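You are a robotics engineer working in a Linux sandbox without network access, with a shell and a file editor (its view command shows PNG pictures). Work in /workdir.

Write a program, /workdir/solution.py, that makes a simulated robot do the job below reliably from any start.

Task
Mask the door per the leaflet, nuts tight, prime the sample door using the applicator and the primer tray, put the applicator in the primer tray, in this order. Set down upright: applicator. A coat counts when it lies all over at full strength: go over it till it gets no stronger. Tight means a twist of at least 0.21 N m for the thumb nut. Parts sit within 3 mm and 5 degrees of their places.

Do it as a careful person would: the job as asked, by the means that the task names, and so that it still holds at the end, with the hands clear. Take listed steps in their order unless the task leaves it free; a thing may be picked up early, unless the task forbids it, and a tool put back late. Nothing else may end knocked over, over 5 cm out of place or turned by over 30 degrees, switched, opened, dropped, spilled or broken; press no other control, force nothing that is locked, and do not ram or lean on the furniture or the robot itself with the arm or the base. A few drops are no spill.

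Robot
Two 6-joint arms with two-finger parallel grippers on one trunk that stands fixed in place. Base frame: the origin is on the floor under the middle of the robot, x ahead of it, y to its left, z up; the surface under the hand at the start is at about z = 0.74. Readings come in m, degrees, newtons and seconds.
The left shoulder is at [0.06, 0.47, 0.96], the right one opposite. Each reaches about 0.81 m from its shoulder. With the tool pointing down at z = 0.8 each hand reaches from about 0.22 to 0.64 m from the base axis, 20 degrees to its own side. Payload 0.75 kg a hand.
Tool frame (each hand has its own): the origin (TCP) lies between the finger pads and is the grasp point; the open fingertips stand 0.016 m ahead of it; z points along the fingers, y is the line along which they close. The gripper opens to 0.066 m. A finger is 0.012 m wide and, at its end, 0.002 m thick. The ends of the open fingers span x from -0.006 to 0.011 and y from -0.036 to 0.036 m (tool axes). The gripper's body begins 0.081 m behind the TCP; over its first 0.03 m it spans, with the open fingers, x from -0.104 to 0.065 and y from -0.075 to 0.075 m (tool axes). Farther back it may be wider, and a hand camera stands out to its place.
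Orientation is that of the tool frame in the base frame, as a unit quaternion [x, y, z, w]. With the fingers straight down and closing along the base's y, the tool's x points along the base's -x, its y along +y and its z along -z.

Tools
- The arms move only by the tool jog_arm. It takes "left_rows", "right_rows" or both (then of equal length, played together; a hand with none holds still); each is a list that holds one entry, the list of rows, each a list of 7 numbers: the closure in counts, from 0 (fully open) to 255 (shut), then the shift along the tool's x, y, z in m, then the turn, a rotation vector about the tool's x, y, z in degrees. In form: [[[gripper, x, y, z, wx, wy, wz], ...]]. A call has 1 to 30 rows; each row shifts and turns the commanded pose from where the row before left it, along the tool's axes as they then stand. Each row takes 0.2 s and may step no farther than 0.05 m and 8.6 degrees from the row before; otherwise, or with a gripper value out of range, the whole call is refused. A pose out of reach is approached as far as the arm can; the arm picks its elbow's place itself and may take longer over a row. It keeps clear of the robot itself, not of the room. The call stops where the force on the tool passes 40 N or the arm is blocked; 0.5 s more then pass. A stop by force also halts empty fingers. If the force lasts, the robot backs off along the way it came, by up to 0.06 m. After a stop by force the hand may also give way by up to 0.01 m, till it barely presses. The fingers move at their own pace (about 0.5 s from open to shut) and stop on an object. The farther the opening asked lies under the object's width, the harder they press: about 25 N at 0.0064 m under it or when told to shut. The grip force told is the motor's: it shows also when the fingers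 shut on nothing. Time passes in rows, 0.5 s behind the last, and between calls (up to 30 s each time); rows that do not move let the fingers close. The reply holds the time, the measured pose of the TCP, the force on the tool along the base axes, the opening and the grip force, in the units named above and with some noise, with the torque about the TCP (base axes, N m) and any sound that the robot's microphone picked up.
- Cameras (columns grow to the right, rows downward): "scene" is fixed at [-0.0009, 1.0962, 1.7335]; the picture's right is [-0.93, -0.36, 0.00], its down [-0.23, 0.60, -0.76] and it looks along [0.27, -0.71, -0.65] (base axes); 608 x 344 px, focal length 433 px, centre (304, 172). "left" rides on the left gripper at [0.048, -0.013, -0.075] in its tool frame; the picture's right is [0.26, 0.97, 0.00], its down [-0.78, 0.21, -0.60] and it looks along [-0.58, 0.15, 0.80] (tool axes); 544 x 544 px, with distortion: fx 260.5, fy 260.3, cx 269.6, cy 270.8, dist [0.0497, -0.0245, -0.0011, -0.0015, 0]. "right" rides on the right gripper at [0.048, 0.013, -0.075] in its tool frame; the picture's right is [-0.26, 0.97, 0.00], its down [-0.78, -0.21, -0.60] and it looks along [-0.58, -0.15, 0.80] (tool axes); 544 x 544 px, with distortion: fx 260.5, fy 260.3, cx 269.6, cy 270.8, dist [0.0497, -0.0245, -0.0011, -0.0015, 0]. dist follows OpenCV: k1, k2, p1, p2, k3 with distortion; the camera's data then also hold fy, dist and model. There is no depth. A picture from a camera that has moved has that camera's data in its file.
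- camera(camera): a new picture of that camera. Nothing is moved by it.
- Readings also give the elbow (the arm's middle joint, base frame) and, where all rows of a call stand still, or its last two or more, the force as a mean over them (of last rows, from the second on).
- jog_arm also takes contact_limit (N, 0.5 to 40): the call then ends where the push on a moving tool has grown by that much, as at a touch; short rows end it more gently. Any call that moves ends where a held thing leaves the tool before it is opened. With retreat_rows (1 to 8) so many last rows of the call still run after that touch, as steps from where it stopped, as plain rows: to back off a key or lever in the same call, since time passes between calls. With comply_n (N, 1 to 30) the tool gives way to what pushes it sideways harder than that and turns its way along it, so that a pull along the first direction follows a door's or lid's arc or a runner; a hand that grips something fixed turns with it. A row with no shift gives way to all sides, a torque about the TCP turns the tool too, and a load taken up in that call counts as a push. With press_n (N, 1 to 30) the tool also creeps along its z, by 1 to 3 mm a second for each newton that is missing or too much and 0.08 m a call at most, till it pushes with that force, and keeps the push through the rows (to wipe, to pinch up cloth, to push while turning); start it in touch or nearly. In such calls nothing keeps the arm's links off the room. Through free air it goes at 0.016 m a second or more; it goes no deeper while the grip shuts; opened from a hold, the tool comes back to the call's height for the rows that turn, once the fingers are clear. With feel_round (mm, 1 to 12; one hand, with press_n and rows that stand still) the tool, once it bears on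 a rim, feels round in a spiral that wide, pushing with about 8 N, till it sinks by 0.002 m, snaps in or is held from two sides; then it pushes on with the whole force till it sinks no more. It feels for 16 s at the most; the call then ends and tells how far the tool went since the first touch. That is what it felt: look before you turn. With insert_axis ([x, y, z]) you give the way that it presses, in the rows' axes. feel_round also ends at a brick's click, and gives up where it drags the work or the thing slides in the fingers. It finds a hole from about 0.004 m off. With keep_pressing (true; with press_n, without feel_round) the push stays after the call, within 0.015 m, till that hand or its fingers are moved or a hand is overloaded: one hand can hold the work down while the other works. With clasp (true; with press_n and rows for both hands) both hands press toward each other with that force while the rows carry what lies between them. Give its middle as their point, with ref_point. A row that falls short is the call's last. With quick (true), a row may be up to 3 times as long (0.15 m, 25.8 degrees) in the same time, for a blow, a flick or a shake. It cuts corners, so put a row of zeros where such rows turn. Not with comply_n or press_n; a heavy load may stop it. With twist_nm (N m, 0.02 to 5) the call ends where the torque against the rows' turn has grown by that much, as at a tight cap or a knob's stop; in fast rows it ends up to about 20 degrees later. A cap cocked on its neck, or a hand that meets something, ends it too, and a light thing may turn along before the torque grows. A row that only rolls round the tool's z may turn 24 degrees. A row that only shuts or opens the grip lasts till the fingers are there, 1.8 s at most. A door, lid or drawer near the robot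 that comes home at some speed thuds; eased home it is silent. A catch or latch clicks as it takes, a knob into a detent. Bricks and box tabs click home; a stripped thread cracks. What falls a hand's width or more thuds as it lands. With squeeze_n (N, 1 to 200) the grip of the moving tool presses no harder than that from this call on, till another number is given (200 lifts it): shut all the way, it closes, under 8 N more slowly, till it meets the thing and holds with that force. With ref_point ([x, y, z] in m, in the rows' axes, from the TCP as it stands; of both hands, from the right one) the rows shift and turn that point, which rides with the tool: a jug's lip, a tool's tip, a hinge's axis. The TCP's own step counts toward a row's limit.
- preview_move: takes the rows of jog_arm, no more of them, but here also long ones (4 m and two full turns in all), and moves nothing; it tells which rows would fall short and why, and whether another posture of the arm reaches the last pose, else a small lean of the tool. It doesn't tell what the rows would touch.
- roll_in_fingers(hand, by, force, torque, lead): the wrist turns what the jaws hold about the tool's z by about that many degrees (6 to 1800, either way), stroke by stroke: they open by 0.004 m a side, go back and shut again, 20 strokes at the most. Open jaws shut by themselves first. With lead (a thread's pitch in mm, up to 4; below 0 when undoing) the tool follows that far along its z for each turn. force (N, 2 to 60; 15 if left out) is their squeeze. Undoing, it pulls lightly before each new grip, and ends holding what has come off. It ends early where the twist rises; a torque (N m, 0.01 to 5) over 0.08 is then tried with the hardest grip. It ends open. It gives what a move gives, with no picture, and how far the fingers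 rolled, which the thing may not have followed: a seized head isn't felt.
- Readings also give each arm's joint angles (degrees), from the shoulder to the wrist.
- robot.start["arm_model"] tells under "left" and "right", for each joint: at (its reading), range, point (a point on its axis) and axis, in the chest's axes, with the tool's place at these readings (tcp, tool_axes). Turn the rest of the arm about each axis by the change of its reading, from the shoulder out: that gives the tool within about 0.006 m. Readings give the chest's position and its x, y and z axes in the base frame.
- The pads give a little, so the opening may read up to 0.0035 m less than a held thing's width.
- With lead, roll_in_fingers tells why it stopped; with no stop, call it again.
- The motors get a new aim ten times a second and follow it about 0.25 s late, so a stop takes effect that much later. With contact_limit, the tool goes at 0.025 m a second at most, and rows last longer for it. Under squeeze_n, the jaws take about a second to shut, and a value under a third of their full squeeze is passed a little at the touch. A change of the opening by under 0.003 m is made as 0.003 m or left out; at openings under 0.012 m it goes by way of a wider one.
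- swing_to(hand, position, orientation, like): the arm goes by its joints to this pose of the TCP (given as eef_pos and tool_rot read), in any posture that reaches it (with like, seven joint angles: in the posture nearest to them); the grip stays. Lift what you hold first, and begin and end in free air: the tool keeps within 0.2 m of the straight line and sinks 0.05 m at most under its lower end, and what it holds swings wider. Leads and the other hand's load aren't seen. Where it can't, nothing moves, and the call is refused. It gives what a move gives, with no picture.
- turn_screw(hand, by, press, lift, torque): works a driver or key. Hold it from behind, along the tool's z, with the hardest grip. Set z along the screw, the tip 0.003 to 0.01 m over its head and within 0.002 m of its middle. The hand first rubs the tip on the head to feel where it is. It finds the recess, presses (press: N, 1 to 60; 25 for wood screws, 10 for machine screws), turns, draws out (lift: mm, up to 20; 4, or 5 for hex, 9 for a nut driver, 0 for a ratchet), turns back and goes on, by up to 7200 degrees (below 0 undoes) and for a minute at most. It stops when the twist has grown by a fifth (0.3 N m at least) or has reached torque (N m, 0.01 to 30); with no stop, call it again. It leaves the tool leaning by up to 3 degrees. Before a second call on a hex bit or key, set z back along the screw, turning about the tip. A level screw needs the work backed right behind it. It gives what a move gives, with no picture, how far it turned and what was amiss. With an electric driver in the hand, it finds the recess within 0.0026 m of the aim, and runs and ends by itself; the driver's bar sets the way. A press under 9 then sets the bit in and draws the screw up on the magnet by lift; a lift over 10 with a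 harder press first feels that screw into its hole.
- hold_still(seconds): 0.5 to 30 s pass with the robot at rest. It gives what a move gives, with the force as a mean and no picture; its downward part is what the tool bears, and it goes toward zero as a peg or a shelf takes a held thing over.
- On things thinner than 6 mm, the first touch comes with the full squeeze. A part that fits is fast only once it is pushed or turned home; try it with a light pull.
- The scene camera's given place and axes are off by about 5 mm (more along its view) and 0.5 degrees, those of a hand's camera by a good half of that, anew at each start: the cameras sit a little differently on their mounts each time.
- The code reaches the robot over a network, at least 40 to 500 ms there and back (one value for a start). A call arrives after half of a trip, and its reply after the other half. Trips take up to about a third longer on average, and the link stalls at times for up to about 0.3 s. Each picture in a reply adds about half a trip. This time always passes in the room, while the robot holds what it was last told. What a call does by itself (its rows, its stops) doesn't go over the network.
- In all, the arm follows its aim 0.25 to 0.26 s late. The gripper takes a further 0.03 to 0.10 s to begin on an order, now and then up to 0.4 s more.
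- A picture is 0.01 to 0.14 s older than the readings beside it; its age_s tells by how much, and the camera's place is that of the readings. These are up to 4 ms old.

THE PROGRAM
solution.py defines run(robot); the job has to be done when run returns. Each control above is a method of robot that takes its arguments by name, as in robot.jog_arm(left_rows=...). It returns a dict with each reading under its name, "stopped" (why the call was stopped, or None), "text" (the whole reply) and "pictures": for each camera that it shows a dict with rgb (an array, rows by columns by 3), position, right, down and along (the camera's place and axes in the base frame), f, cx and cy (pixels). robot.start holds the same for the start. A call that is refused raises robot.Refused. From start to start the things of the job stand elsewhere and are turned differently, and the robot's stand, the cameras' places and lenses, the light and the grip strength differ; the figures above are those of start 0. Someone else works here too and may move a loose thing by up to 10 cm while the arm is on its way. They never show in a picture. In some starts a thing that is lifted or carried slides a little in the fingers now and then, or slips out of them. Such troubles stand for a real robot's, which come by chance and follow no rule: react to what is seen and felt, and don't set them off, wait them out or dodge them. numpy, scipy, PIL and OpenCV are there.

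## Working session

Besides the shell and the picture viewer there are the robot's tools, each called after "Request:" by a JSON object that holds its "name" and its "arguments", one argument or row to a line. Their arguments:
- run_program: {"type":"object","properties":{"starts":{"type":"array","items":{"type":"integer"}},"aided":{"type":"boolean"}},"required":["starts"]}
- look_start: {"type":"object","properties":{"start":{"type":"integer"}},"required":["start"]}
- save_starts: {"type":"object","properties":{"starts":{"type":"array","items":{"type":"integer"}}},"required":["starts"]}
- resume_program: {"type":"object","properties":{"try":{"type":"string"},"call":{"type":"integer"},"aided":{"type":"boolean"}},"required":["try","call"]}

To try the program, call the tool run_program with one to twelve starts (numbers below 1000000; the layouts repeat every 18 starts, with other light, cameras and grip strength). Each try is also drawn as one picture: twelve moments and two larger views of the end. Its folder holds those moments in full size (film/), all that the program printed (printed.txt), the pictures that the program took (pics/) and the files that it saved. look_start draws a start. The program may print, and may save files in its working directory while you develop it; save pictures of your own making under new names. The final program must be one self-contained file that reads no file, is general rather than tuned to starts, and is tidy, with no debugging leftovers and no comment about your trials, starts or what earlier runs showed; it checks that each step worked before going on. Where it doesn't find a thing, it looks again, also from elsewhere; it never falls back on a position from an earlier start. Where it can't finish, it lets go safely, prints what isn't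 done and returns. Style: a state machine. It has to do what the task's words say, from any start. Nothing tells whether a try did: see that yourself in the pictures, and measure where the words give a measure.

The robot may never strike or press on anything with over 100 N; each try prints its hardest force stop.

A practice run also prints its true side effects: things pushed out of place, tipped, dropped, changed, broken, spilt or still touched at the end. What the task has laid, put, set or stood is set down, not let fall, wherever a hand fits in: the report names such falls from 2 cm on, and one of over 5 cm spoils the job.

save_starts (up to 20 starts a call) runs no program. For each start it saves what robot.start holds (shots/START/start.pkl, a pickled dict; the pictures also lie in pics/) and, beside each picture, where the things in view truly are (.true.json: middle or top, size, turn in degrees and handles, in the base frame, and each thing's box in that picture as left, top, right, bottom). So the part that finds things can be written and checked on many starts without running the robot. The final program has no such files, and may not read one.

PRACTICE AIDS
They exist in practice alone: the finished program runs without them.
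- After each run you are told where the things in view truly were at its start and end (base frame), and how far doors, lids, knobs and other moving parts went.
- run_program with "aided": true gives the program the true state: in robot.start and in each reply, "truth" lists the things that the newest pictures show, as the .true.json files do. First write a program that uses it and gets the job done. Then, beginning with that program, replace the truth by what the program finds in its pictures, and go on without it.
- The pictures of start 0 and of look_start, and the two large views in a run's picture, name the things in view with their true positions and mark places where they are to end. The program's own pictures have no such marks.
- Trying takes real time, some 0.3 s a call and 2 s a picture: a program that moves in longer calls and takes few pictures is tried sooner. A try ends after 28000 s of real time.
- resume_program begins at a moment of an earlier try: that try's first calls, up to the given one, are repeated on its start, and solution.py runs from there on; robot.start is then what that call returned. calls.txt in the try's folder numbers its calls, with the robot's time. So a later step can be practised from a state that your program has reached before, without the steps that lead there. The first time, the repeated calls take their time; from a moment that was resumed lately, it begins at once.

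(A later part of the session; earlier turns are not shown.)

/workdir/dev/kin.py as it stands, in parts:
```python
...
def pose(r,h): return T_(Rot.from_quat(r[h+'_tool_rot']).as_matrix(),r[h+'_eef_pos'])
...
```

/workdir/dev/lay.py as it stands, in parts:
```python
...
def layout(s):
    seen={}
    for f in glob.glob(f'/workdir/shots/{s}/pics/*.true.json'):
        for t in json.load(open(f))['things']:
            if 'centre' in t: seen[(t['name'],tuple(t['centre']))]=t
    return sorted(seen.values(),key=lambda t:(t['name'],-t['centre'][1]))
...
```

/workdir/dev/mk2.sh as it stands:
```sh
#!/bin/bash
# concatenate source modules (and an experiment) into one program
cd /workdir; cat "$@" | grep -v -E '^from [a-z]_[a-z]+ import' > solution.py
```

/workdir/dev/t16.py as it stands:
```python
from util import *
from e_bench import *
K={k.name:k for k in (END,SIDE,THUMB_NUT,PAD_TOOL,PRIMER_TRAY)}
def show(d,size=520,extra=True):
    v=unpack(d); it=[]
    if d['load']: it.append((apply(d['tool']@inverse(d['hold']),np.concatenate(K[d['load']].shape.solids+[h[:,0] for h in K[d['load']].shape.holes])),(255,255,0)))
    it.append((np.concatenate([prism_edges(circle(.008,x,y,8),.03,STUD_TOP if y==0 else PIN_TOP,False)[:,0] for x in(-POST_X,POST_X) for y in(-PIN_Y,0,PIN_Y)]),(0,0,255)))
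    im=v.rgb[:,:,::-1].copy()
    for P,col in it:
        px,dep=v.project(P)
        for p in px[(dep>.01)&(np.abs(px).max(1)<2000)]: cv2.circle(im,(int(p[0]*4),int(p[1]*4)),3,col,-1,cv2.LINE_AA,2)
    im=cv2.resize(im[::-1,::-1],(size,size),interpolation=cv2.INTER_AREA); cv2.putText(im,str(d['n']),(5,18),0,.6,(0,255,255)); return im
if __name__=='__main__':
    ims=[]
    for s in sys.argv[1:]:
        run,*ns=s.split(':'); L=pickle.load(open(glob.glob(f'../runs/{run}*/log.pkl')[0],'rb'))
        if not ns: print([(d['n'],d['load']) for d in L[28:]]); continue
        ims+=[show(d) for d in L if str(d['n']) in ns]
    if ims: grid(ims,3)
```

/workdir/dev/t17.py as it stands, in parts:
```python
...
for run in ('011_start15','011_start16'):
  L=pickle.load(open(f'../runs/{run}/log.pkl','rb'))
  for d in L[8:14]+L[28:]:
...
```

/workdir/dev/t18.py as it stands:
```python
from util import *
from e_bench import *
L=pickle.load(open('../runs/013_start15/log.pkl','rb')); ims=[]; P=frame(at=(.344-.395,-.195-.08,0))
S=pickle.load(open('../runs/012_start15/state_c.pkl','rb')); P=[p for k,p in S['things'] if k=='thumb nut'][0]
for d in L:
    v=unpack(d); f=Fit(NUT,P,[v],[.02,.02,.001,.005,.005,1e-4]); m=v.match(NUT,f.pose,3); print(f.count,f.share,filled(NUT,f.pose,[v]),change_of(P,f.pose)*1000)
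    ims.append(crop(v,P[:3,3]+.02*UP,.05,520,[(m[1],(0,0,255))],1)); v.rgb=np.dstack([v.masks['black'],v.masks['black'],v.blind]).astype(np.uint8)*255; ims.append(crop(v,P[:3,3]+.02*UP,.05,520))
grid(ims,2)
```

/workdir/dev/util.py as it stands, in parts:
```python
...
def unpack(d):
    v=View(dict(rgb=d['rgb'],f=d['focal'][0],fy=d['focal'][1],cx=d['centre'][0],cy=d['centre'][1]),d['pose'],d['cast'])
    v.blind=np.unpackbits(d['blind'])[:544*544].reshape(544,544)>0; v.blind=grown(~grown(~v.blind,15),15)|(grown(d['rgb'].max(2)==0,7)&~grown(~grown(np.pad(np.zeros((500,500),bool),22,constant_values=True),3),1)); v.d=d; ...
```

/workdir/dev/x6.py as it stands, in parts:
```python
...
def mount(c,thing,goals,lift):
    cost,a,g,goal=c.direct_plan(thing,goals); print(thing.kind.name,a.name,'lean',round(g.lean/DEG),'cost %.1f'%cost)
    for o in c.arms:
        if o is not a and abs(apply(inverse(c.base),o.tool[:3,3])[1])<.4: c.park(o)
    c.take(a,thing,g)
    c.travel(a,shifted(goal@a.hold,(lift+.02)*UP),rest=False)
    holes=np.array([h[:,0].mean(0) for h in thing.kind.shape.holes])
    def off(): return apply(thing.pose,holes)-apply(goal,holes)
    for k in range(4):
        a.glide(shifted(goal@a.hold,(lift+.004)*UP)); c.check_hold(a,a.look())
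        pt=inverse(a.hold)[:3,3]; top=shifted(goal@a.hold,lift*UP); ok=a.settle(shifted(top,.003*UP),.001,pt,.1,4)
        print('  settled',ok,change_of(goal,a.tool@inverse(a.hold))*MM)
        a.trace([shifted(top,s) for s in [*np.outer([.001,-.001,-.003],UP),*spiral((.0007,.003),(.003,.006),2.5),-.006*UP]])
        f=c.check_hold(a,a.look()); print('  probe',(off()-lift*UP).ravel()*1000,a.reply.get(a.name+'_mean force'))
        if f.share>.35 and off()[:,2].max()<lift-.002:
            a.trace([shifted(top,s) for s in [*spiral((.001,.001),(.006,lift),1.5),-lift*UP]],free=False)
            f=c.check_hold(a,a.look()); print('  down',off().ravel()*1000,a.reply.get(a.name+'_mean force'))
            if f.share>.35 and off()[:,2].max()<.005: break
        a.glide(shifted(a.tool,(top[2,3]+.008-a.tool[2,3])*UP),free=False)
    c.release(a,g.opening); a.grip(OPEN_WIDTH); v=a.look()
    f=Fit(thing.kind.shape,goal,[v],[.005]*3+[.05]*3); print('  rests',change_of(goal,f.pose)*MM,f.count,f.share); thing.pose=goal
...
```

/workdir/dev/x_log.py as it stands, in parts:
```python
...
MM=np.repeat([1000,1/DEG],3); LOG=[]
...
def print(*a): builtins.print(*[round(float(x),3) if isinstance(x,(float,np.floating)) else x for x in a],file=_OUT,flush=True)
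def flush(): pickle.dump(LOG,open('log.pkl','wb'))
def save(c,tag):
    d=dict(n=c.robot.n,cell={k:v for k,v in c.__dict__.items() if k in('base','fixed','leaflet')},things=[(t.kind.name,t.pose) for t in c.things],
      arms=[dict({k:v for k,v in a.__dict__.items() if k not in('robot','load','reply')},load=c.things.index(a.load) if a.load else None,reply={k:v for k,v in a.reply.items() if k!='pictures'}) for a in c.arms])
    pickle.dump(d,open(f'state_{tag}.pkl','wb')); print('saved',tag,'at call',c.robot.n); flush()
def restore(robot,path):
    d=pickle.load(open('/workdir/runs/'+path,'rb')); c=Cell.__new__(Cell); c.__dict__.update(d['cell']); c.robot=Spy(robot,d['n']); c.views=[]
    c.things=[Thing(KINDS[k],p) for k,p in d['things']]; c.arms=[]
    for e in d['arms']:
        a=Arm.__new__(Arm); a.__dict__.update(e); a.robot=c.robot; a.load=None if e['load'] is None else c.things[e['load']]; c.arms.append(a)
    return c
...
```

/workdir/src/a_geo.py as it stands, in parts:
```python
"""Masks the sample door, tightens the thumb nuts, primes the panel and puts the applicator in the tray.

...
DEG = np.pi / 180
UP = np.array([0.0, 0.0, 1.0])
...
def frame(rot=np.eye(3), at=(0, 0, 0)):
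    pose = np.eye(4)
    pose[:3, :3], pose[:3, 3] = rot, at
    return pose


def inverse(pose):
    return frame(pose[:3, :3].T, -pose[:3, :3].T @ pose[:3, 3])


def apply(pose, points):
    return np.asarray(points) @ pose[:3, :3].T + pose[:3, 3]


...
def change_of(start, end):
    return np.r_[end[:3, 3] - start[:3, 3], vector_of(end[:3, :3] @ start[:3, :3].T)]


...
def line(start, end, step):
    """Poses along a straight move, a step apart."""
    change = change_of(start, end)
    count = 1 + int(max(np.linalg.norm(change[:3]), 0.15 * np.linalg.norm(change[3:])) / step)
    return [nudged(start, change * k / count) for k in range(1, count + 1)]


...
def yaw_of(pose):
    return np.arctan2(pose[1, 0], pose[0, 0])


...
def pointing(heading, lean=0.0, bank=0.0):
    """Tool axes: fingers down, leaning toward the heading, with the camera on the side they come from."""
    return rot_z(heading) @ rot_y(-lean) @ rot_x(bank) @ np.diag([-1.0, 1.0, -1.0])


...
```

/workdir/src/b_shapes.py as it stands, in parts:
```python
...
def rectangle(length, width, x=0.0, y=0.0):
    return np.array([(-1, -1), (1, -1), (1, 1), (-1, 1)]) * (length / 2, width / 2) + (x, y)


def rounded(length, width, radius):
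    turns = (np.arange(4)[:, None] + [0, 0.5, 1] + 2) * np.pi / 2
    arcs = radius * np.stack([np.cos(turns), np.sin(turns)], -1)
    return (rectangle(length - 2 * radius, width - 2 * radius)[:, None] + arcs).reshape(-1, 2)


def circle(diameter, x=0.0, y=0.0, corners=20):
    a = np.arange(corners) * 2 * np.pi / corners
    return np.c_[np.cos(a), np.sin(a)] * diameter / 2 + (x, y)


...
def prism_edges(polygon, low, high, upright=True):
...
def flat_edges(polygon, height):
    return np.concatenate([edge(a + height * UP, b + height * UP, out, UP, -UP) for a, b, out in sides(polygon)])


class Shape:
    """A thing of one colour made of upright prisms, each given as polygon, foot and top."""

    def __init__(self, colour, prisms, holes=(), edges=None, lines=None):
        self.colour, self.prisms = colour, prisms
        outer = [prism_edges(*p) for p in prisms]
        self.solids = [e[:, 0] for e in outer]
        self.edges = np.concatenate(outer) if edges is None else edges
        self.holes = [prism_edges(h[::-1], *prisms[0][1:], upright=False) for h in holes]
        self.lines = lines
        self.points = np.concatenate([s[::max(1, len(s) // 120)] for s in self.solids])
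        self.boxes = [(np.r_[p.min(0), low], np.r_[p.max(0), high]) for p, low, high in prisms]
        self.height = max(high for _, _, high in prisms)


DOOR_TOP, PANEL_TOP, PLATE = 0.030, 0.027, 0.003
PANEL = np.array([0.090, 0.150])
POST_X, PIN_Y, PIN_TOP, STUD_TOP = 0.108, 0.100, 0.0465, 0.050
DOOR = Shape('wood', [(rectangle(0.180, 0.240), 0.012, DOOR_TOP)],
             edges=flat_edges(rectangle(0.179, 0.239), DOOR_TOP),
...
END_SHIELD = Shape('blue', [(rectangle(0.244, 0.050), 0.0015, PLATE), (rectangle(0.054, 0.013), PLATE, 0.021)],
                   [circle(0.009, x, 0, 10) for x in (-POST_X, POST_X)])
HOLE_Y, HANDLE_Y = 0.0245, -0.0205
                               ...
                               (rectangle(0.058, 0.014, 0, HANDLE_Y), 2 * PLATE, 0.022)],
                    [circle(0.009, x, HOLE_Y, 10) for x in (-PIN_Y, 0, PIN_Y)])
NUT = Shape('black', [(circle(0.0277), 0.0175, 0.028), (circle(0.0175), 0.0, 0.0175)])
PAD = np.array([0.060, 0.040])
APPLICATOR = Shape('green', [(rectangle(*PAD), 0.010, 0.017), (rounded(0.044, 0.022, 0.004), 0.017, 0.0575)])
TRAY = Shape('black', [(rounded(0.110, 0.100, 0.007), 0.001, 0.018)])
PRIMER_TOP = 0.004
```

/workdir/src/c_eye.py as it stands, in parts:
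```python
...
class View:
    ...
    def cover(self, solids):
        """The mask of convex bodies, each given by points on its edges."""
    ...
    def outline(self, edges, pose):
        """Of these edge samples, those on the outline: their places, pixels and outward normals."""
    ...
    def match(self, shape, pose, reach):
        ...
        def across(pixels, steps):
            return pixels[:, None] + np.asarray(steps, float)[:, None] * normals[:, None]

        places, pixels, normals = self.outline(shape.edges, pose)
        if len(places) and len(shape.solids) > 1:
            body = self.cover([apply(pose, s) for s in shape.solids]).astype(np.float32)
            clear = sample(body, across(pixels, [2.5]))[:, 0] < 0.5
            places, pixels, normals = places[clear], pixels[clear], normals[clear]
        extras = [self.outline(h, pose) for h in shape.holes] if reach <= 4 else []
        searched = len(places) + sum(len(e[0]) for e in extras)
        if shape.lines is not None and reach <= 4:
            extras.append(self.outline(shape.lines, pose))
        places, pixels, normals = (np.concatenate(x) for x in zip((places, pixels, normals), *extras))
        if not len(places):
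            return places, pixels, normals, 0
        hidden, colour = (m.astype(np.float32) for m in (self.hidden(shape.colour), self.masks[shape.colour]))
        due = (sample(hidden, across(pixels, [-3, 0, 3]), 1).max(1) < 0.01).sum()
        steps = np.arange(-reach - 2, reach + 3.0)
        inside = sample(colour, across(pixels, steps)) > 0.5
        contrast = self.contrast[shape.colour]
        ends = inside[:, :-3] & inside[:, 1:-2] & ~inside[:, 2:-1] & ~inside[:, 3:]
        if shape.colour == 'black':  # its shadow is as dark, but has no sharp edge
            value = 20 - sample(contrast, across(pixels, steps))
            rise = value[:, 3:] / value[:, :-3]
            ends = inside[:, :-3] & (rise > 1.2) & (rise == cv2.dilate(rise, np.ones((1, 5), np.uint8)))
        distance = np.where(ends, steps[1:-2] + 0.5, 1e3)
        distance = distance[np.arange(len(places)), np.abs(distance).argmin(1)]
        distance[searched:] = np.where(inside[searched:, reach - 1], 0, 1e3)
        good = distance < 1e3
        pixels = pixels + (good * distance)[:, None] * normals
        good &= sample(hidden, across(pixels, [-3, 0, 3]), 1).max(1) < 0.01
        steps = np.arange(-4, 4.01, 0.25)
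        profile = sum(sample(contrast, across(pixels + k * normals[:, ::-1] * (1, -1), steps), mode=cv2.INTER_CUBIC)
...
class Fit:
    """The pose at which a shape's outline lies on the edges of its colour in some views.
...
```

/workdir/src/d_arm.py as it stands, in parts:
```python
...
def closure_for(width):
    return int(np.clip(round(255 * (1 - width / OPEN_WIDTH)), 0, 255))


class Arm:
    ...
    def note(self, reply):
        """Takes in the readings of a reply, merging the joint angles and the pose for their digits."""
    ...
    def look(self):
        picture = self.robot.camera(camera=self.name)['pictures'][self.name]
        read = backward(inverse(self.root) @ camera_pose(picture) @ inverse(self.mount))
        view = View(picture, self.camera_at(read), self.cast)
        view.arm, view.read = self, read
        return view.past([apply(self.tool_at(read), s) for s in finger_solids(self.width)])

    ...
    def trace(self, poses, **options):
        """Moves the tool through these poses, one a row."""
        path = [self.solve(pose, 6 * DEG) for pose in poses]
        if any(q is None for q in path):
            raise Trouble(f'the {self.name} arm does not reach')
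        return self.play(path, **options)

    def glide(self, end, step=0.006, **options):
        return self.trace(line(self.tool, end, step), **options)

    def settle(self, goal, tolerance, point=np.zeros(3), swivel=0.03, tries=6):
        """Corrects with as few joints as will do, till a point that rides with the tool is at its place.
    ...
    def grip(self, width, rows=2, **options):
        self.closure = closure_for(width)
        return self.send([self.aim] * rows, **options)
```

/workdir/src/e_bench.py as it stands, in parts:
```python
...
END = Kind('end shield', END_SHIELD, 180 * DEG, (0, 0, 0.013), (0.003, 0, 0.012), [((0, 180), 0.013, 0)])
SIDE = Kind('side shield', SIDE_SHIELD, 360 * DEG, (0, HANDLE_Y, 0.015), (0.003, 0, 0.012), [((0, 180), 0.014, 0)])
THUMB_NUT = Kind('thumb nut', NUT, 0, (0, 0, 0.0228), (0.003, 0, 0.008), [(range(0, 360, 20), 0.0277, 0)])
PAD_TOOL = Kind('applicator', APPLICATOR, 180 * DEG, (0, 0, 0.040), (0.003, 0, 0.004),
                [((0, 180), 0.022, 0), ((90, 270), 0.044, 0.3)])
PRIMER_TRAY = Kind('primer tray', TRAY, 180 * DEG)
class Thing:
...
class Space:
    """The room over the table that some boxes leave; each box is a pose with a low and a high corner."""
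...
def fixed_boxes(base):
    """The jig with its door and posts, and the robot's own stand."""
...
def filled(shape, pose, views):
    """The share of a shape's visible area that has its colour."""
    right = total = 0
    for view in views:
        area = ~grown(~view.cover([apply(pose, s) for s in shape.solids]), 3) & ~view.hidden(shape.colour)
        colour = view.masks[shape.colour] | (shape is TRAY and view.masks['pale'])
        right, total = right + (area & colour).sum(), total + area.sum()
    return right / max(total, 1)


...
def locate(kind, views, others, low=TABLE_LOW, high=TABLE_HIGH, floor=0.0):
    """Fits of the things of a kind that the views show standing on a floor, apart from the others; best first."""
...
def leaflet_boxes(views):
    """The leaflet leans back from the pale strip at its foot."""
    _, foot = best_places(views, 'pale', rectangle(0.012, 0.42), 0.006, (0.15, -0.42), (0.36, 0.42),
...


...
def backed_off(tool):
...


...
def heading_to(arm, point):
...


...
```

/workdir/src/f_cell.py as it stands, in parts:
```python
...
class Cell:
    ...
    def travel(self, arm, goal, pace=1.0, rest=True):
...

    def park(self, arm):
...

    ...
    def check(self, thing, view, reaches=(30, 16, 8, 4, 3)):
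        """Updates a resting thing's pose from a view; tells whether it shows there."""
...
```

View /workdir/view/a.png

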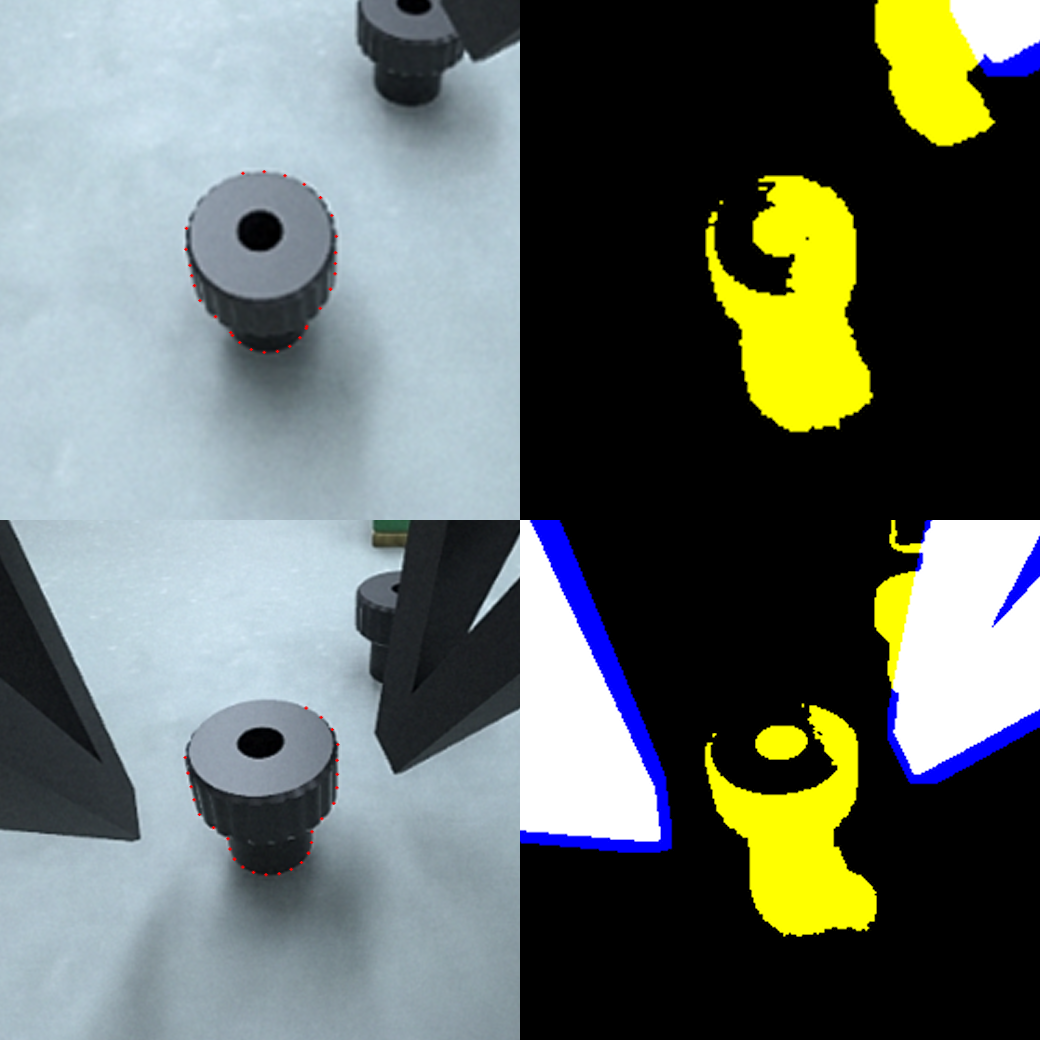

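```bash
cd /workdir; python - <<'E'
p='src/b_shapes.py'; s=open(p).read()
a=s.index('class Shape:'); b=s.index('DOOR_TOP, PANEL_TOP')
s=s[:a]+'''class Shape:
    """A thing of one colour made of upright prisms, each given as polygon, foot and top.

    Holes go through the first prism. Marks are further borders of the colour, lines are steps within it.
    """

    def __init__(self, colour, prisms, holes=(), marks=(), edges=None, lines=None):
        self.colour, self.prisms, self.lines = colour, prisms, lines
        outer = [prism_edges(*p) for p in prisms]
        self.solids = [e[:, 0] for e in outer]
        self.edges = np.concatenate(outer) if edges is None else edges
        self.holes = np.array([(x, y, prisms[0][2] - PLATE) for x, y in holes])
        self.marks = [*marks, *(prism_edges(circle(0.009, x, y, 10)[::-1], *prisms[0][1:], False) for x, y in holes)]
        self.face = flat_edges(prisms[0][0], prisms[0][2])[:, 0]
        self.points = np.concatenate([s[::max(1, len(s) // 120)] for s in self.solids])
        self.boxes = [(np.r_[p.min(0), low], np.r_[p.max(0), high]) for p, low, high in prisms]


'''+s[b:]
s=s.replace("[circle(0.009, x, 0, 10) for x in (-POST_X, POST_X)])","[(x, 0) for x in (-POST_X, POST_X)])")
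s=s.replace("[circle(0.009, x, HOLE_Y, 10) for x in (-PIN_Y, 0, PIN_Y)])","[(x, HOLE_Y) for x in (-PIN_Y, 0, PIN_Y)])")
s=s.replace("(circle(0.0175), 0.0, 0.0175)])","(circle(0.0175), 0.0, 0.0175)],\n            marks=[flat_edges(circle(0.0085, corners=12), 0.028)])")
open(p,'w').write(s)
p='src/c_eye.py'; s=open(p).read()
s=s.replace("[self.outline(h, pose) for h in shape.holes]","[self.outline(mark, pose) for mark in shape.marks]")
s=s.replace("ends = inside[:, :-3] & (rise > 1.2) &","ends = (rise > 1.2) &")
s=s.replace("# its shadow is as dark, but has no sharp edge","# it may gleam and its shadow is as dark, so only sharp edges tell")
open(p,'w').write(s)
p='src/e_bench.py'; s=open(p).read()
s=s.replace("""        colour = view.masks[shape.colour] | (shape is TRAY and view.masks['pale'])
        right, total = right + (area & colour).sum(), total + area.sum()
""","""        if shape.colour == 'black':
            area &= ~view.cover([apply(pose, shape.face)])
        right, total = right + (area & view.masks[shape.colour]).sum(), total + area.sum()
""")
s=s.replace("return right / max(total, 1)","return (right + 20) / (total + 20)")
open(p,'w').write(s)
E
sed -i 's/holes=np.array(\[h\[:,0\].mean(0) for h in thing.kind.shape.holes\])/holes=thing.kind.shape.holes/' dev/x6.py; sed -i "s/\[h\[:,0\] for h in K\[d\['load'\]\].shape.holes\]/[h[:,0] for h in K[d['load']].shape.marks]/" dev/t16.py
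cd dev; python t18.py; cat > t13.py <<'E'
from util import *
from e_bench import *
from lay import layout
def load(run):
    L=pickle.load(open(f'../runs/{run}/log.pkl','rb')); L=L['views'] if isinstance(L,dict) else None
    if L is None:
        L=pickle.load(open(f'../runs/{run}/log.pkl','rb'))[:28]; S=pickle.load(open(f'../runs/{run}/state_a.pkl','rb'))
        L=L[8:14]+L[22:]
    return [unpack(d) for d in L]
if __name__=='__main__':
  for run in sys.argv[1:]:
    s=int(run.split('start')[1])%18; V=load(run); T=layout(s); door=[t for t in T if t['name']=='sample door'][0]['centre']
    boxes=fixed_boxes(inverse(frame(at=(*door[:2],.74)))); lb=leaflet_boxes(V); print(run,'leaflet',lb[0][0][:2,3],yaw_of(lb[0][0])/DEG,[(np.subtract(t['centre'],door),t['yaw']) for t in T if t['name']=='leaflet']); boxes+=lb
    for k,n in ((SIDE,2),(END,2),(PAD_TOOL,1),(PRIMER_TRAY,1),(THUMB_NUT,2)):
        t0=time.time(); F=locate(k,V,Space(boxes))
        for f in F:
            tt=min([t for t in T if t['name']==k.name],key=lambda t:np.linalg.norm(np.subtract(t['centre'],door)[:2]-f.pose[:2,3]))
            print('  ',k.name,f.pose[:3,3],'err',np.round((f.pose[:2,3]-np.subtract(tt['centre'],door)[:2])*1000,1),'yaw %.1f/%d n %d share %.2f fill %.2f'%(yaw_of(f.pose)/DEG,tt['yaw'],f.count,f.share,f.fill),'%.1fs'%(time.time()-t0))
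        for f in F[:n]: boxes+=Thing(k,f.pose).boxes()
E
python t13.py 010_start{0,2,5,17} 012_start15 011_start16 | grep -E "leaf|nut|tray"
```

```text
42 0.9333333333333333 1.0 [-0.25  -0.446  0.936  0.104  0.442 -0.   ]
46 1.0 1.0 [-0.525 -0.78   0.925 -0.127  1.024  0.   ]
010_start0 leaflet [ 0.261 -0.024] -7.999999999999998 []
   primer tray [-0.139 -0.262  0.001] err [-0.3  0.7] yaw 86.9/86 n 400 share 0.68 fill 0.97 2.7s
   thumb nut [ 0.114 -0.434 -0.   ] err [ 0.8 -1.2] yaw -0.0/-11 n 232 share 0.96 fill 1.00 2.2s
   thumb nut [ 0.027 -0.376  0.001] err [ 0.4 -0. ] yaw 0.0/-41 n 205 share 0.91 fill 1.00 2.2s
010_start2 leaflet [0.207 0.009] -4.000000000000001 [(array([0.294, 0.   , 0.112]), -95.0)]
   primer tray [ 0.091 -0.315 -0.001] err [ 0.7 -0. ] yaw 89.8/-90 n 418 share 0.70 fill 0.99 3.6s
   thumb nut [ 0.274 -0.302  0.   ] err [ 1.  -0.8] yaw 0.0/-67 n 206 share 0.91 fill 1.00 2.0s
   thumb nut [-0.009 -0.434  0.001] err [-0.4 -0. ] yaw 0.0/-116 n 218 share 0.90 fill 1.00 2.0s
010_start5 leaflet [0.219 0.006] 10.0 [(array([0.307, 0.02 , 0.112]), -80.0)]
   primer tray [-0.025 -0.464  0.001] err [-0.8  5. ] yaw 126.0/-142 n 433 share 0.74 fill 0.92 3.3s
   thumb nut [ 0.011 -0.347  0.001] err [0.2 0.7] yaw 0.0/-111 n 225 share 0.94 fill 1.00 1.5s
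   thumb nut [-0.142 -0.428  0.001] err [-0.2  0.5] yaw 0.0/-176 n 162 share 0.90 fill 1.00 1.5s
010_start17 leaflet [ 0.27  -0.087] -2.0 []
   primer tray [ 0.133 -0.313 -0.001] err [ 2.8 -0.7] yaw 89.8/-90 n 446 share 0.77 fill 0.97 3.0s
   thumb nut [-0.193 -0.032  0.001] err [-0.1  0.4] yaw 0.0/-104 n 131 share 0.96 fill 1.00 2.0s
   thumb nut [ 0.031 -0.479  0.001] err [ 223.8 -447.4] yaw -0.0/-104 n 218 share 0.90 fill 1.00 2.0s
012_start15 leaflet [ 0.252 -0.09 ] 0.0 []
   primer tray [ 0.16  -0.306 -0.002] err [ 3.4 -1.1] yaw 169.7/170 n 477 share 0.83 fill 0.95 2.4s
   thumb nut [-0.051 -0.275 -0.   ] err [ 0.1 -0.1] yaw -0.0/-19 n 155 share 0.96 fill 1.00 1.1s
   thumb nut [-0.075 -0.345 -0.   ] err [ 0.5 -0.1] yaw 0.0/-144 n 87 share 0.95 fill 1.00 1.1s
011_start16 leaflet [0.21  0.024] -6.0 []
   primer tray [ 0.106 -0.32  -0.001] err [ 2.  -1.5] yaw 62.7/-117 n 490 share 0.77 fill 0.98 2.2s
   thumb nut [-0.047 -0.428  0.001] err [0.3 0.2] yaw -0.0/168 n 84 share 0.99 fill 1.00 0.8s
   thumb nut [-0.007 -0.303  0.   ] err [0.3 0.3] yaw -0.0/26 n 220 share 0.96 fill 1.00 0.8s
```

```bash
cd /workdir; python - <<'E'
p='src/b_shapes.py'; s=open(p).read()
s=s.replace("""TRAY = Shape('black', [(rounded(0.110, 0.100, 0.007), 0.001, 0.018)])
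PRIMER_TOP = 0.004
""","""PRIMER, PRIMER_TOP = np.array([0.104, 0.094]), 0.004
TRAY = Shape('black', [(rounded(0.110, 0.100, 0.007), 0.002, 0.018)],
             marks=[prism_edges(rectangle(*PRIMER)[::-1], PRIMER_TOP + 0.001, 0.018, False)])
""")
open(p,'w').write(s)
E
cd dev; python t13.py 010_start{0,2,5,17} 012_start15 011_start16 | grep -E "tray"; cd ..; dev/mk2.sh src/[a-f]_*.py dev/x_log.py dev/x7.py
```

```text
   primer tray [-0.139 -0.263 -0.001] err [-0.1 -0. ] yaw 86.3/86 n 593 share 0.51 fill 1.00 3.3s
   primer tray [ 0.091 -0.315 -0.001] err [ 0.6 -0.1] yaw 89.8/-90 n 670 share 0.57 fill 0.99 3.2s
   primer tray [-0.023 -0.469  0.   ] err [0.6 0.3] yaw 37.8/-142 n 717 share 0.63 fill 1.00 3.3s
   primer tray [ 0.131 -0.313 -0.001] err [ 1.3 -0.7] yaw 90.0/-90 n 765 share 0.66 fill 1.00 3.7s
   primer tray [ 0.159 -0.306 -0.001] err [ 2.4 -0.9] yaw 169.9/170 n 747 share 0.66 fill 0.99 2.9s
   primer tray [ 0.106 -0.32  -0.001] err [ 1.5 -1.8] yaw 62.4/-117 n 862 share 0.70 fill 1.00 2.9s
```

Request:
{"name": "resume_program", "arguments": {
  "try": "012_start15",
  "call": 155,
  "aided": true
}}

```text
start 15: the program ran to its end; ended at 422 s after 33 calls; force stops 0; side effects: none; picture: runs/014_start15/film.png
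truly, at the start (base frame, m): end shield middle [0.401, 0.278, 0.75], turned -89.0 degrees; side shield middle [0.366, 0.363, 0.751], turned -2.0 degrees; end shield middle [0.424, -0.202, 0.75], turned 2.0 degrees; side shield middle [0.455, 0.532, 0.751], turned 21.0 degrees; thumb nut middle [0.32, -0.265, 0.754], turned -144.0 degrees; thumb nut middle [0.344, -0.195, 0.754], turned -19.0 degrees; applicator middle [0.32, -0.406, 0.769], turned 94.0 degrees; sample door middle [0.395, 0.08, 0.761], turned -90.0 degrees; primer tray middle [0.552, -0.225, 0.749], turned 170.0 degrees; mask tray top [0.552, -0.225, 0.744], turned 170.0 degrees
truly, at the end (base frame, m): end shield middle [0.395, 0.18, 0.781], turned -90.0 degrees; side shield middle [0.312, 0.08, 0.781], turned 90.0 degrees; end shield middle [0.396, -0.019, 0.781], turned 90.0 degrees; side shield middle [0.478, 0.081, 0.781], turned -90.0 degrees; thumb nut middle [0.32, -0.265, 0.754], turned -144.0 degrees; thumb nut middle [0.287, 0.08, 0.798], turned 83.0 degrees; applicator middle [0.32, -0.406, 0.769], turned 94.0 degrees; sample door middle [0.395, 0.08, 0.761], turned -90.0 degrees; primer tray middle [0.552, -0.225, 0.749], turned 170.0 degrees; mask tray top [0.552, -0.225, 0.744], turned 170.0 degrees; leaflet middle [0.735, -0.009, 0.873], turned -90.0 degrees
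```

```bash
cd /workdir; d=$(ls -d runs/* | tail -1); echo $d; cat $d/out.txt
```

```text
runs/014_start15
right 18.0 0.598
  check thumb nut [-0.18 -0.43  0.96  0.   -0.01 -0.  ] 42 0.933 1.0
  check thumb nut [-0.4  -0.2   0.14 -0.05  0.04 -0.  ] 46 1.0 1.0
  grasp miss [-0.11  0.81  0.72  0.35  0.02  0.34]
  width 0.026
  hold [-1.06  0.61  0.95  0.01  0.46 -0.01] 31 0.97
  hold [ 0.11  0.06  0.03 -0.18 -0.05  0.02] 29 0.91
  settled True [ 0.09  0.71 18.15  0.23 -0.04  0.21]
hover ([0.286, 0.08, 0.808], 82.0, 1)
saved h at call 172
  hold [ 0.27  0.09 -0.16 -0.16  0.74  0.04] 30 0.94
  probe [ 0.57  0.71  7.7  -0.28  0.5  -0.42] [4.1, 11.44, 5.24]
probe ([0.287, 0.08, 0.798], 82.0, 0)
  hold [ 0.22 -0.02 -0.07 -0.03  0.55 -0.01] 30 0.94
  down [ 0.72  0.87  7.56 -0.32  0.78  0.1 ] [-4.38, -10.13, 6.1]
down ([0.287, 0.08, 0.798], 83.0, 0)
saved d at call 180
open ([0.287, 0.08, 0.798], 83.0, 0)
free ([0.287, 0.08, 0.798], 83.0, 0)
saved e at call 188
```

```bash
cd /workdir; cat > dev/x8.py <<'E'
from x_log import *
def nut(r,near):
    t=[t for t in r.get('truth',[]) if t['name']=='thumb nut']
    if t: t=min(t,key=lambda t:np.linalg.norm(np.subtract(t['centre'],near))); return t['centre'],t['yaw'],t['tilt']
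def run(robot):
    c=restore(robot,'014_start15/state_e.pkl'); L,R=c.arms; stud=np.array([-POST_X,0,.036]); sb=apply(inverse(c.base),stud)
    def tell(tag):
        r=c.robot.camera(camera='left'); print(tag,nut(r,sb))
    try:
        t=[t for t in c.things if t.kind is THUMB_NUT][0]; t.pose=frame(at=stud+.008*UP); a=L
        axes=pointing(heading_to(a,stud)); tool=frame(axes,t.pose[:3,3]+.0228*UP-axes@(0,0,.008))
        c.travel(a,backed_off(tool)); c.check(t,a.look()); a.closure=closure_for(.045); a.glide(tool); a.settle(tool,.001); a.look(); tell('at'); save(c,'r')
        for k in range(9):
            r=c.robot.roll_in_fingers(hand='left',by=360,force=15,torque=.25,lead=1.25); a.note(r)
            print(k,r['text'][:900] if k in(0,) or r['stopped'] else r['text'][:300]); print('   tool',change_of(tool,a.tool)*MM); tell('roll'); a.look()
            if 'twist' in r['text'] and k>1 and 'no stop' not in r['text'] and r['stopped']: break
        save(c,'t')
    finally: flush()
E
dev/mk2.sh src/[a-f]_*.py dev/x_log.py dev/x8.py
```

```text
(no output)
```

Request:
{"name": "resume_program", "arguments": {
  "try": "014_start15",
  "call": 188,
  "aided": true
}}

```text
start 15: the program ran to its end; ended at 549 s after 36 calls; force stops 0; side effects: mask side0 is still touched; mask nut1 is still touched; picture: runs/015_start15/film.png
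truly, at the start (base frame, m): end shield middle [0.401, 0.278, 0.75], turned -89.0 degrees; side shield middle [0.366, 0.363, 0.751], turned -2.0 degrees; end shield middle [0.424, -0.202, 0.75], turned 2.0 degrees; side shield middle [0.455, 0.532, 0.751], turned 21.0 degrees; thumb nut middle [0.32, -0.265, 0.754], turned -144.0 degrees; thumb nut middle [0.344, -0.195, 0.754], turned -19.0 degrees; applicator middle [0.32, -0.406, 0.769], turned 94.0 degrees; sample door middle [0.395, 0.08, 0.761], turned -90.0 degrees; primer tray middle [0.552, -0.225, 0.749], turned 170.0 degrees; mask tray top [0.552, -0.225, 0.744], turned 170.0 degrees
truly, at the end (base frame, m): end shield middle [0.395, 0.18, 0.781], turned -90.0 degrees; side shield middle [0.312, 0.08, 0.781], turned 90.0 degrees; end shield middle [0.396, -0.019, 0.781], turned 90.0 degrees; side shield middle [0.478, 0.081, 0.781], turned -90.0 degrees; thumb nut middle [0.32, -0.265, 0.754], turned -144.0 degrees; thumb nut middle [0.287, 0.08, 0.797], turned -62.0 degrees; applicator middle [0.32, -0.406, 0.769], turned 94.0 degrees; sample door middle [0.395, 0.08, 0.761], turned -90.0 degrees; primer tray middle [0.552, -0.225, 0.749], turned 170.0 degrees; mask tray top [0.552, -0.225, 0.744], turned 170.0 degrees
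```

```bash
cd /workdir; d=$(ls -d runs/* | tail -1); echo $d; cat $d/out.txt; tail -30 $d/calls.txt
```

```text
runs/015_start15
  check thumb nut [0.23 0.17 0.65 0.04 0.11 0.  ] 38 0.95 0.673
at ([0.287, 0.08, 0.798], 83.0, 0)
saved r at call 197
0 time_s: 477.6
left_eef_pos: [0.2873, 0.082, 0.8134]
left_tool_rot: [0.882, -0.471, -0.002, -0.015]
left_contact_force: [3.8, 0.0, 0.0]
left_ft_torque: [-0.26, 0.21, 0.08]
left_width: 0.0268
left_grip_force: 12.7
left_joint angles: [60.2, 31.5, 0.0, 93.5, -1.6, 56.2, -175.1]
left_elbow: [0.163, 0.2901, 1.1849]
right_eef_pos: [0.2947, -0.4613, 0.9968]
right_tool_rot: [-0.177, 0.984, 0.024, 0.018]
right_contact_force: [1.6, -0.2, -0.7]
right_ft_torque: [-0.03, 0.0, 0.01]
right_width: 0.066
right_grip_force: 0.0
right_joint angles: [-0.5, -23.3, 0.0, 125.4, 3.2, 76.4, -21.7]
right_elbow: [-0.004, -0.469, 1.2592]
chest position: [-0.0, -0.0002, 0.96]
chest axes: [[1.0, 0.0, -0.0001], [0.0, 1.0, 0.0], [0.0001, 0.0, 1.0]]
fingers rolled: 153.0
strokes: 5
stopped: the arm has no room for the strokes
   tool [  -1.1    -0.46   -0.78    0.89    1.52 -177.41]
roll ([0.287, 0.08, 0.797], -69.0, 0)
1 time_s: 538.3
left_eef_pos: [0.284, 0.0792, 0.7913]
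left_tool_rot: [0.869, -0.493, -0.006, -0.028]
left_contact_force: [0.9, -2.7, 6.3]
left_mean force: [0.5, -2.84, 6.96]
left_ft_torque: [0.18, 0.1, -0.26]
left_width: 0.032
left_grip_force: 14.5
left_joint angles: [61.2, 34.7, 0.0, 92.7, -2.8, 54.9, -176.3]
left_elbow: [0.1659, 0.2771, 1.173]
right_eef_pos: [0.2944, -0.4612, 0.9974]
right_tool_rot: [-0.178, 0.984, 0.024, 0.02]
right_contact_force: [1.1, -0.1, 0.0]
right_mean force: [0.36, -0.28, -0.09]
right_ft_torque: [-0.03, -0.01, -0.01]
right_width: 0.066
right_grip_force: 0.1
right_joint angles: [-0.5, -23.5, 0.0, 125.4, 3.2, 76.4, -21.8]
right_elbow: [-0.0049, -0.4691, 1.2591]
chest position: [-0.0002, -0.0002, 0.96]
chest axes: [[1.0, 0.0, 0.0001], [0.0, 1.0, 0.0], [-0.0001, 0.0, 1.0]]
fingers rolled: 1.0
strokes: 1
stopped: the grip shut on nothing
   tool [ -4.55  -3.32 -22.9   -1.38  -3.86 179.59]
roll ([0.287, 0.08, 0.797], -70.0, 0)
2 time_s: 539.8
left_eef_pos: [0.2839, 0.0797, 0.7913]
left_tool_rot: [0.866, -0.499, -0.006, -0.03]
left_contact_force: [-0.2, 3.1, 6.2]
left_ft_torque: [-0.34, 0.18, -0.45]
left_width: 0.0312
left_grip_force: 17.0
left_joint angles: [61.3, 34.7, 0.0, 92.7, -3.1, 55.0, -176.9]
left_elbow: [0.1659, 0.2771, 1.173]
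right_eef_pos: [0.2944, -0.4612, 0.9974]
right_tool_rot: [-0.178, 0.984, 0.024, 0.02]
right_contact_force: [1.0, -0.1, 0.3]
right_ft_torque: [0.01, 0.02, 0.02]
right_width: 0.066
right_grip_force: 0.0
right_joint angles: [-0.5, -23.5, 0.0, 125.4, 3.2, 76.4, -21.8]
right_elbow: [-0.0049, -0.4691, 1.2591]
chest position: [-0.0002, -0.0001, 0.96]
chest axes: [[1.0, 0.0, 0.0001], [0.0, 1.0, -0.0001], [-0.0001, 0.0001, 1.0]]
fingers rolled: 0.0
strokes: 0
stopped: the jaws are shut, and hold nothing
   tool [ -4.65  -2.82 -22.9   -1.57  -4.16 178.78]
roll ([0.287, 0.08, 0.797], -69.0, 0)
3 time_s: 541.3
left_eef_pos: [0.2835, 0.0805, 0.7915]
left_tool_rot: [0.866, -0.499, -0.007, -0.031]
left_contact_force: [-0.4, 3.0, 7.2]
left_ft_torque: [-0.2, 0.3, -0.44]
left_width: 0.0307
left_grip_force: 17.2
left_joint angles: [61.3, 34.7, 0.0, 92.7, -3.1, 55.2, -177.0]
left_elbow: [0.1659, 0.2771, 1.173]
right_eef_pos: [0.2944, -0.4612, 0.9974]
right_tool_rot: [-0.178, 0.984, 0.024, 0.02]
right_contact_force: [0.0, 0.3, 0.7]
right_ft_torque: [0.01, -0.02, -0.01]
right_width: 0.066
right_grip_force: 0.1
right_joint angles: [-0.5, -23.5, 0.0, 125.4, 3.2, 76.4, -21.8]
right_elbow: [-0.0049, -0.4691, 1.2591]
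chest position: [-0.0002, -0.0001, 0.96]
chest axes: [[1.0, 0.0, 0.0001], [0.0, 1.0, -0.0001], [-0.0001, 0.0001, 1.0]]
fingers rolled: 0.0
strokes: 0
stopped: the jaws are shut, and hold nothing
   tool [ -5.02  -2.05 -22.73  -1.4   -4.44 178.73]
roll ([0.287, 0.08, 0.797], -66.0, 0)
4 time_s: 542.8
left_eef_pos: [0.2835, 0.0808, 0.7915]
left_tool_rot: [0.866, -0.499, -0.008, -0.031]
left_contact_force: [5.1, -3.8, 10.4]
left_ft_torque: [0.27, 0.54, -0.34]
left_width: 0.0307
left_grip_force: 17.0
left_joint angles: [61.3, 34.7, 0.0, 92.7, -3.1, 55.2, -176.8]
left_elbow: [0.1659, 0.2771, 1.173]
right_eef_pos: [0.2944, -0.4612, 0.9974]
right_tool_rot: [-0.178, 0.984, 0.024, 0.02]
right_contact_force: [0.7, 0.3, 0.0]
right_ft_torque: [0.0, 0.01, -0.02]
right_width: 0.066
right_grip_force: 0.0
right_joint angles: [-0.5, -23.5, 0.0, 125.4, 3.2, 76.4, -21.8]
right_elbow: [-0.0049, -0.4691, 1.2591]
chest position: [-0.0002, -0.0001, 0.96]
chest axes: [[1.0, 0.0, 0.0002], [0.0, 1.0, -0.0001], [-0.0002, 0.0001, 1.0]]
fingers rolled: 0.0
strokes: 0
stopped: the jaws are shut, and hold nothing
   tool [ -5.05  -1.77 -22.75  -1.4   -4.54 178.83]
roll ([0.287, 0.08, 0.797], -65.0, 0)
5 time_s: 544.3
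left_eef_pos: [0.2834, 0.0808, 0.7915]
left_tool_rot: [0.867, -0.498, -0.008, -0.031]
left_contact_force: [0.0, 9.2, 6.9]
left_ft_torque: [-0.55, 0.32, -0.38]
left_width: 0.0307
left_grip_force: 17.1
left_joint angles: [61.3, 34.6, 0.0, 92.8, -3.1, 55.2, -176.6]
left_elbow: [0.165, 0.2771, 1.173]
right_eef_pos: [0.2944, -0.4612, 0.9974]
right_tool_rot: [-0.178, 0.984, 0.024, 0.02]
right_contact_force: [0.1, 0.2, 0.2]
right_ft_torque: [-0.02, -0.03, 0.01]
right_width: 0.066
right_grip_force: 0.0
right_joint angles: [-0.5, -23.5, 0.0, 125.4, 3.2, 76.4, -21.8]
right_elbow: [-0.0049, -0.4691, 1.2591]
chest position: [-0.0001, -0.0001, 0.96]
chest axes: [[1.0, 0.0, 0.0], [0.0, 1.0, -0.0001], [0.0, 0.0001, 1.0]]
fingers rolled: 0.0
strokes: 0
stopped: the jaws are shut, and hold nothing
   tool [ -5.17  -1.73 -22.71  -1.41  -4.51 179.  ]
roll ([0.287, 0.08, 0.797], -64.0, 0)
6 time_s: 545.8
left_eef_pos: [0.2834, 0.081, 0.7915]
left_tool_rot: [0.866, -0.5, -0.008, -0.031]
left_contact_force: [7.7, -3.4, 11.2]
left_ft_torque: [0.31, 0.39, -0.42]
left_width: 0.0304
left_grip_force: 17.6
left_joint angles: [61.3, 34.6, 0.0, 92.8, -3.1, 55.2, -176.9]
left_elbow: [0.165, 0.278, 1.1729]
right_eef_pos: [0.2944, -0.4612, 0.9974]
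right_tool_rot: [-0.178, 0.984, 0.024, 0.02]
right_contact_force: [0.8, 0.7, 0.2]
right_ft_torque: [-0.03, -0.03, -0.01]
right_width: 0.066
right_grip_force: 0.2
right_joint angles: [-0.5, -23.5, 0.0, 125.4, 3.2, 76.4, -21.8]
right_elbow: [-0.0049, -0.4691, 1.2591]
chest position: [-0.0002, -0.0001, 0.96]
chest axes: [[1.0, 0.0, 0.0001], [0.0, 1.0, -0.0002], [-0.0001, 0.0002, 1.0]]
fingers rolled: 0.0
strokes: 0
stopped: the jaws are shut, and hold nothing
   tool [ -5.16  -1.54 -22.72  -1.39  -4.52 178.73]
roll ([0.287, 0.08, 0.797], -64.0, 0)
7 time_s: 547.3
left_eef_pos: [0.2833, 0.0812, 0.7914]
left_tool_rot: [0.866, -0.499, -0.008, -0.032]
left_contact_force: [-2.4, 13.5, 4.9]
left_ft_torque: [-0.42, 0.21, -0.53]
left_width: 0.0304
left_grip_force: 17.2
left_joint angles: [61.3, 34.6, 0.0, 92.9, -3.2, 55.2, -176.8]
left_elbow: [0.165, 0.278, 1.1729]
right_eef_pos: [0.2944, -0.4612, 0.9974]
right_tool_rot: [-0.178, 0.984, 0.024, 0.02]
right_contact_force: [1.4, -0.1, -0.2]
right_ft_torque: [-0.05, 0.01, -0.01]
right_width: 0.066
right_grip_force: 0.1
right_joint angles: [-0.5, -23.5, 0.0, 125.4, 3.2, 76.4, -21.8]
right_elbow: [-0.0049, -0.4691, 1.2591]
chest position: [-0.0001, -0.0001, 0.96]
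chest axes: [[1.0, 0.0, -0.0001], [0.0, 1.0, -0.0001], [0.0001, 0.0001, 1.0]]
fingers rolled: 0.0
strokes: 0
stopped: the jaws are shut, and hold nothing
   tool [ -5.26  -1.31 -22.83  -1.45  -4.62 178.78]
roll ([0.287, 0.08, 0.797], -63.0, 0)
8 time_s: 548.8
left_eef_pos: [0.2833, 0.0815, 0.7914]
left_tool_rot: [0.865, -0.5, -0.008, -0.032]
left_contact_force: [6.3, 1.2, 9.9]
left_ft_torque: [0.3, 0.53, -0.36]
left_width: 0.0302
left_grip_force: 17.0
left_joint angles: [61.3, 34.6, 0.0, 92.8, -3.2, 55.3, -176.9]
left_elbow: [0.165, 0.278, 1.1729]
right_eef_pos: [0.2944, -0.4612, 0.9974]
right_tool_rot: [-0.178, 0.984, 0.024, 0.02]
right_contact_force: [0.6, -1.2, 0.7]
right_ft_torque: [0.02, 0.02, 0.0]
right_width: 0.066
right_grip_force: 0.0
right_joint angles: [-0.5, -23.5, 0.0, 125.4, 3.2, 76.4, -21.8]
right_elbow: [-0.0049, -0.4691, 1.2591]
chest position: [-0.0001, -0.0, 0.96]
chest axes: [[1.0, 0.0, 0.0], [0.0, 1.0, -0.0002], [0.0, 0.0002, 1.0]]
fingers rolled: 0.0
strokes: 0
stopped: the jaws are shut, and hold nothing
   tool [ -5.24  -1.05 -22.81  -1.41  -4.73 178.65]
roll ([0.287, 0.08, 0.797], -62.0, 0)
saved t at call 224
195 440.4 s jog_arm
196 440.5 s camera
197 440.8 s camera
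198 477.6 s roll_in_fingers
199 477.7 s camera
200 477.9 s camera
201 538.3 s roll_in_fingers
202 538.5 s camera
203 538.7 s camera
204 539.8 s roll_in_fingers
205 539.9 s camera
206 540.2 s camera
207 541.3 s roll_in_fingers
208 541.5 s camera
209 541.7 s camera
210 542.8 s roll_in_fingers
211 542.9 s camera
212 543.2 s camera
213 544.3 s roll_in_fingers
214 544.5 s camera
215 544.7 s camera
216 545.8 s roll_in_fingers
217 546.0 s camera
218 546.2 s camera
219 547.3 s roll_in_fingers
220 547.4 s camera
221 547.7 s camera
222 548.8 s roll_in_fingers
223 549.0 s camera
224 549.2 s camera
```

```bash
cd /workdir; cat > dev/x9.py <<'E'
from x_log import *
def nut(r,near):
    t=[t for t in r.get('truth',[]) if t['name']=='thumb nut']
    if t: t=min(t,key=lambda t:np.linalg.norm(np.subtract(t['centre'],near))); return t['centre'],t['yaw'],t['tilt']
def run(robot):
    c=restore(robot,'015_start15/state_r.pkl'); L,R=c.arms; stud=np.array([-POST_X,0,.036]); sb=apply(inverse(c.base),stud)
    def tell(tag):
        r=c.robot.camera(camera='left'); print(tag,nut(r,sb))
    try:
        t=[t for t in c.things if t.kind is THUMB_NUT][0]; a=L; z=.008; h=heading_to(a,stud)
        def pose(ang,z):
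            axes=pointing(h+ang*DEG); return frame(axes,stud+(z+.0228)*UP-axes@(0,0,.008))
        stops=0
        for k in range(14):
            a.closure=closure_for(.042); a.trace(line(a.tool,pose(0,z),.02)+line(pose(0,z),pose(105,z),.02)); a.settle(pose(105,z),.0012,swivel=.005,tries=3)
            v=a.look(); f=Fit(NUT,frame(at=stud+z*UP),[v],[.0005,.0005,.002,.005,.005,1e-4],(8,4,3)); print(k,'seen z %.2f'%((f.pose[2,3]-.036)*1000),f.count,'miss',change_of(pose(105,z),a.tool)*MM); tell('   truth')
            z=f.pose[2,3]-.036-.0007
            a.grip(0,1); y0=yaw_of(a.tool); w=a.width; g=a.reply['left_grip_force']
            stop=a.trace([pose(x,z) for x in np.linspace(105,-105,27)[1:]],rest=False,free=False,twist_nm=.25)
            r=a.reply; print('   w',w,g,'turned',(yaw_of(a.tool)-y0)/DEG%360-360,'stop',stop,'tq',r['left_ft_torque'],'F',r['left_contact_force'],'w',a.width,[l for l in r['text'].split('\n') if 'sound' in l or 'twist' in l])
            if stop:
                r=c.robot.hold_still(seconds=1); print('   hold',r['left_ft_torque'],r['left_mean force']); stops+=1
            a.grip(.042,1)
            if stops==1 and stop: save(c,'t')
            if stops>=3: break
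        tell('end'); a.glide(backed_off(a.tool)); a.closure=0; c.park(a); save(c,'u')
    finally: flush()
E
dev/mk2.sh src/[a-f]_*.py dev/x_log.py dev/x9.py
```

```text
(no output)
```

Request:
{"name": "resume_program", "arguments": {
  "try": "015_start15",
  "call": 197,
  "aided": true
}}

```text
start 15: the program ran to its end; ended at 702 s after 112 calls; force stops 0; side effects: none; picture: runs/016_start15/film.png
truly, at the start (base frame, m): end shield middle [0.401, 0.278, 0.75], turned -89.0 degrees; side shield middle [0.366, 0.363, 0.751], turned -2.0 degrees; end shield middle [0.424, -0.202, 0.75], turned 2.0 degrees; side shield middle [0.455, 0.532, 0.751], turned 21.0 degrees; thumb nut middle [0.32, -0.265, 0.754], turned -144.0 degrees; thumb nut middle [0.344, -0.195, 0.754], turned -19.0 degrees; applicator middle [0.32, -0.406, 0.769], turned 94.0 degrees; sample door middle [0.395, 0.08, 0.761], turned -90.0 degrees; primer tray middle [0.552, -0.225, 0.749], turned 170.0 degrees; mask tray top [0.552, -0.225, 0.744], turned 170.0 degrees
truly, at the end (base frame, m): end shield middle [0.395, 0.18, 0.781], turned -90.0 degrees; side shield middle [0.312, 0.08, 0.781], turned 90.0 degrees; end shield middle [0.396, -0.019, 0.781], turned 90.0 degrees; side shield middle [0.478, 0.081, 0.781], turned -90.0 degrees; thumb nut middle [0.32, -0.265, 0.754], turned -144.0 degrees; thumb nut middle [0.287, 0.08, 0.79], turned 54.0 degrees; applicator middle [0.32, -0.406, 0.769], turned 94.0 degrees; sample door middle [0.395, 0.08, 0.761], turned -90.0 degrees; primer tray middle [0.552, -0.225, 0.749], turned 170.0 degrees; mask tray top [0.552, -0.225, 0.744], turned 170.0 degrees
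```

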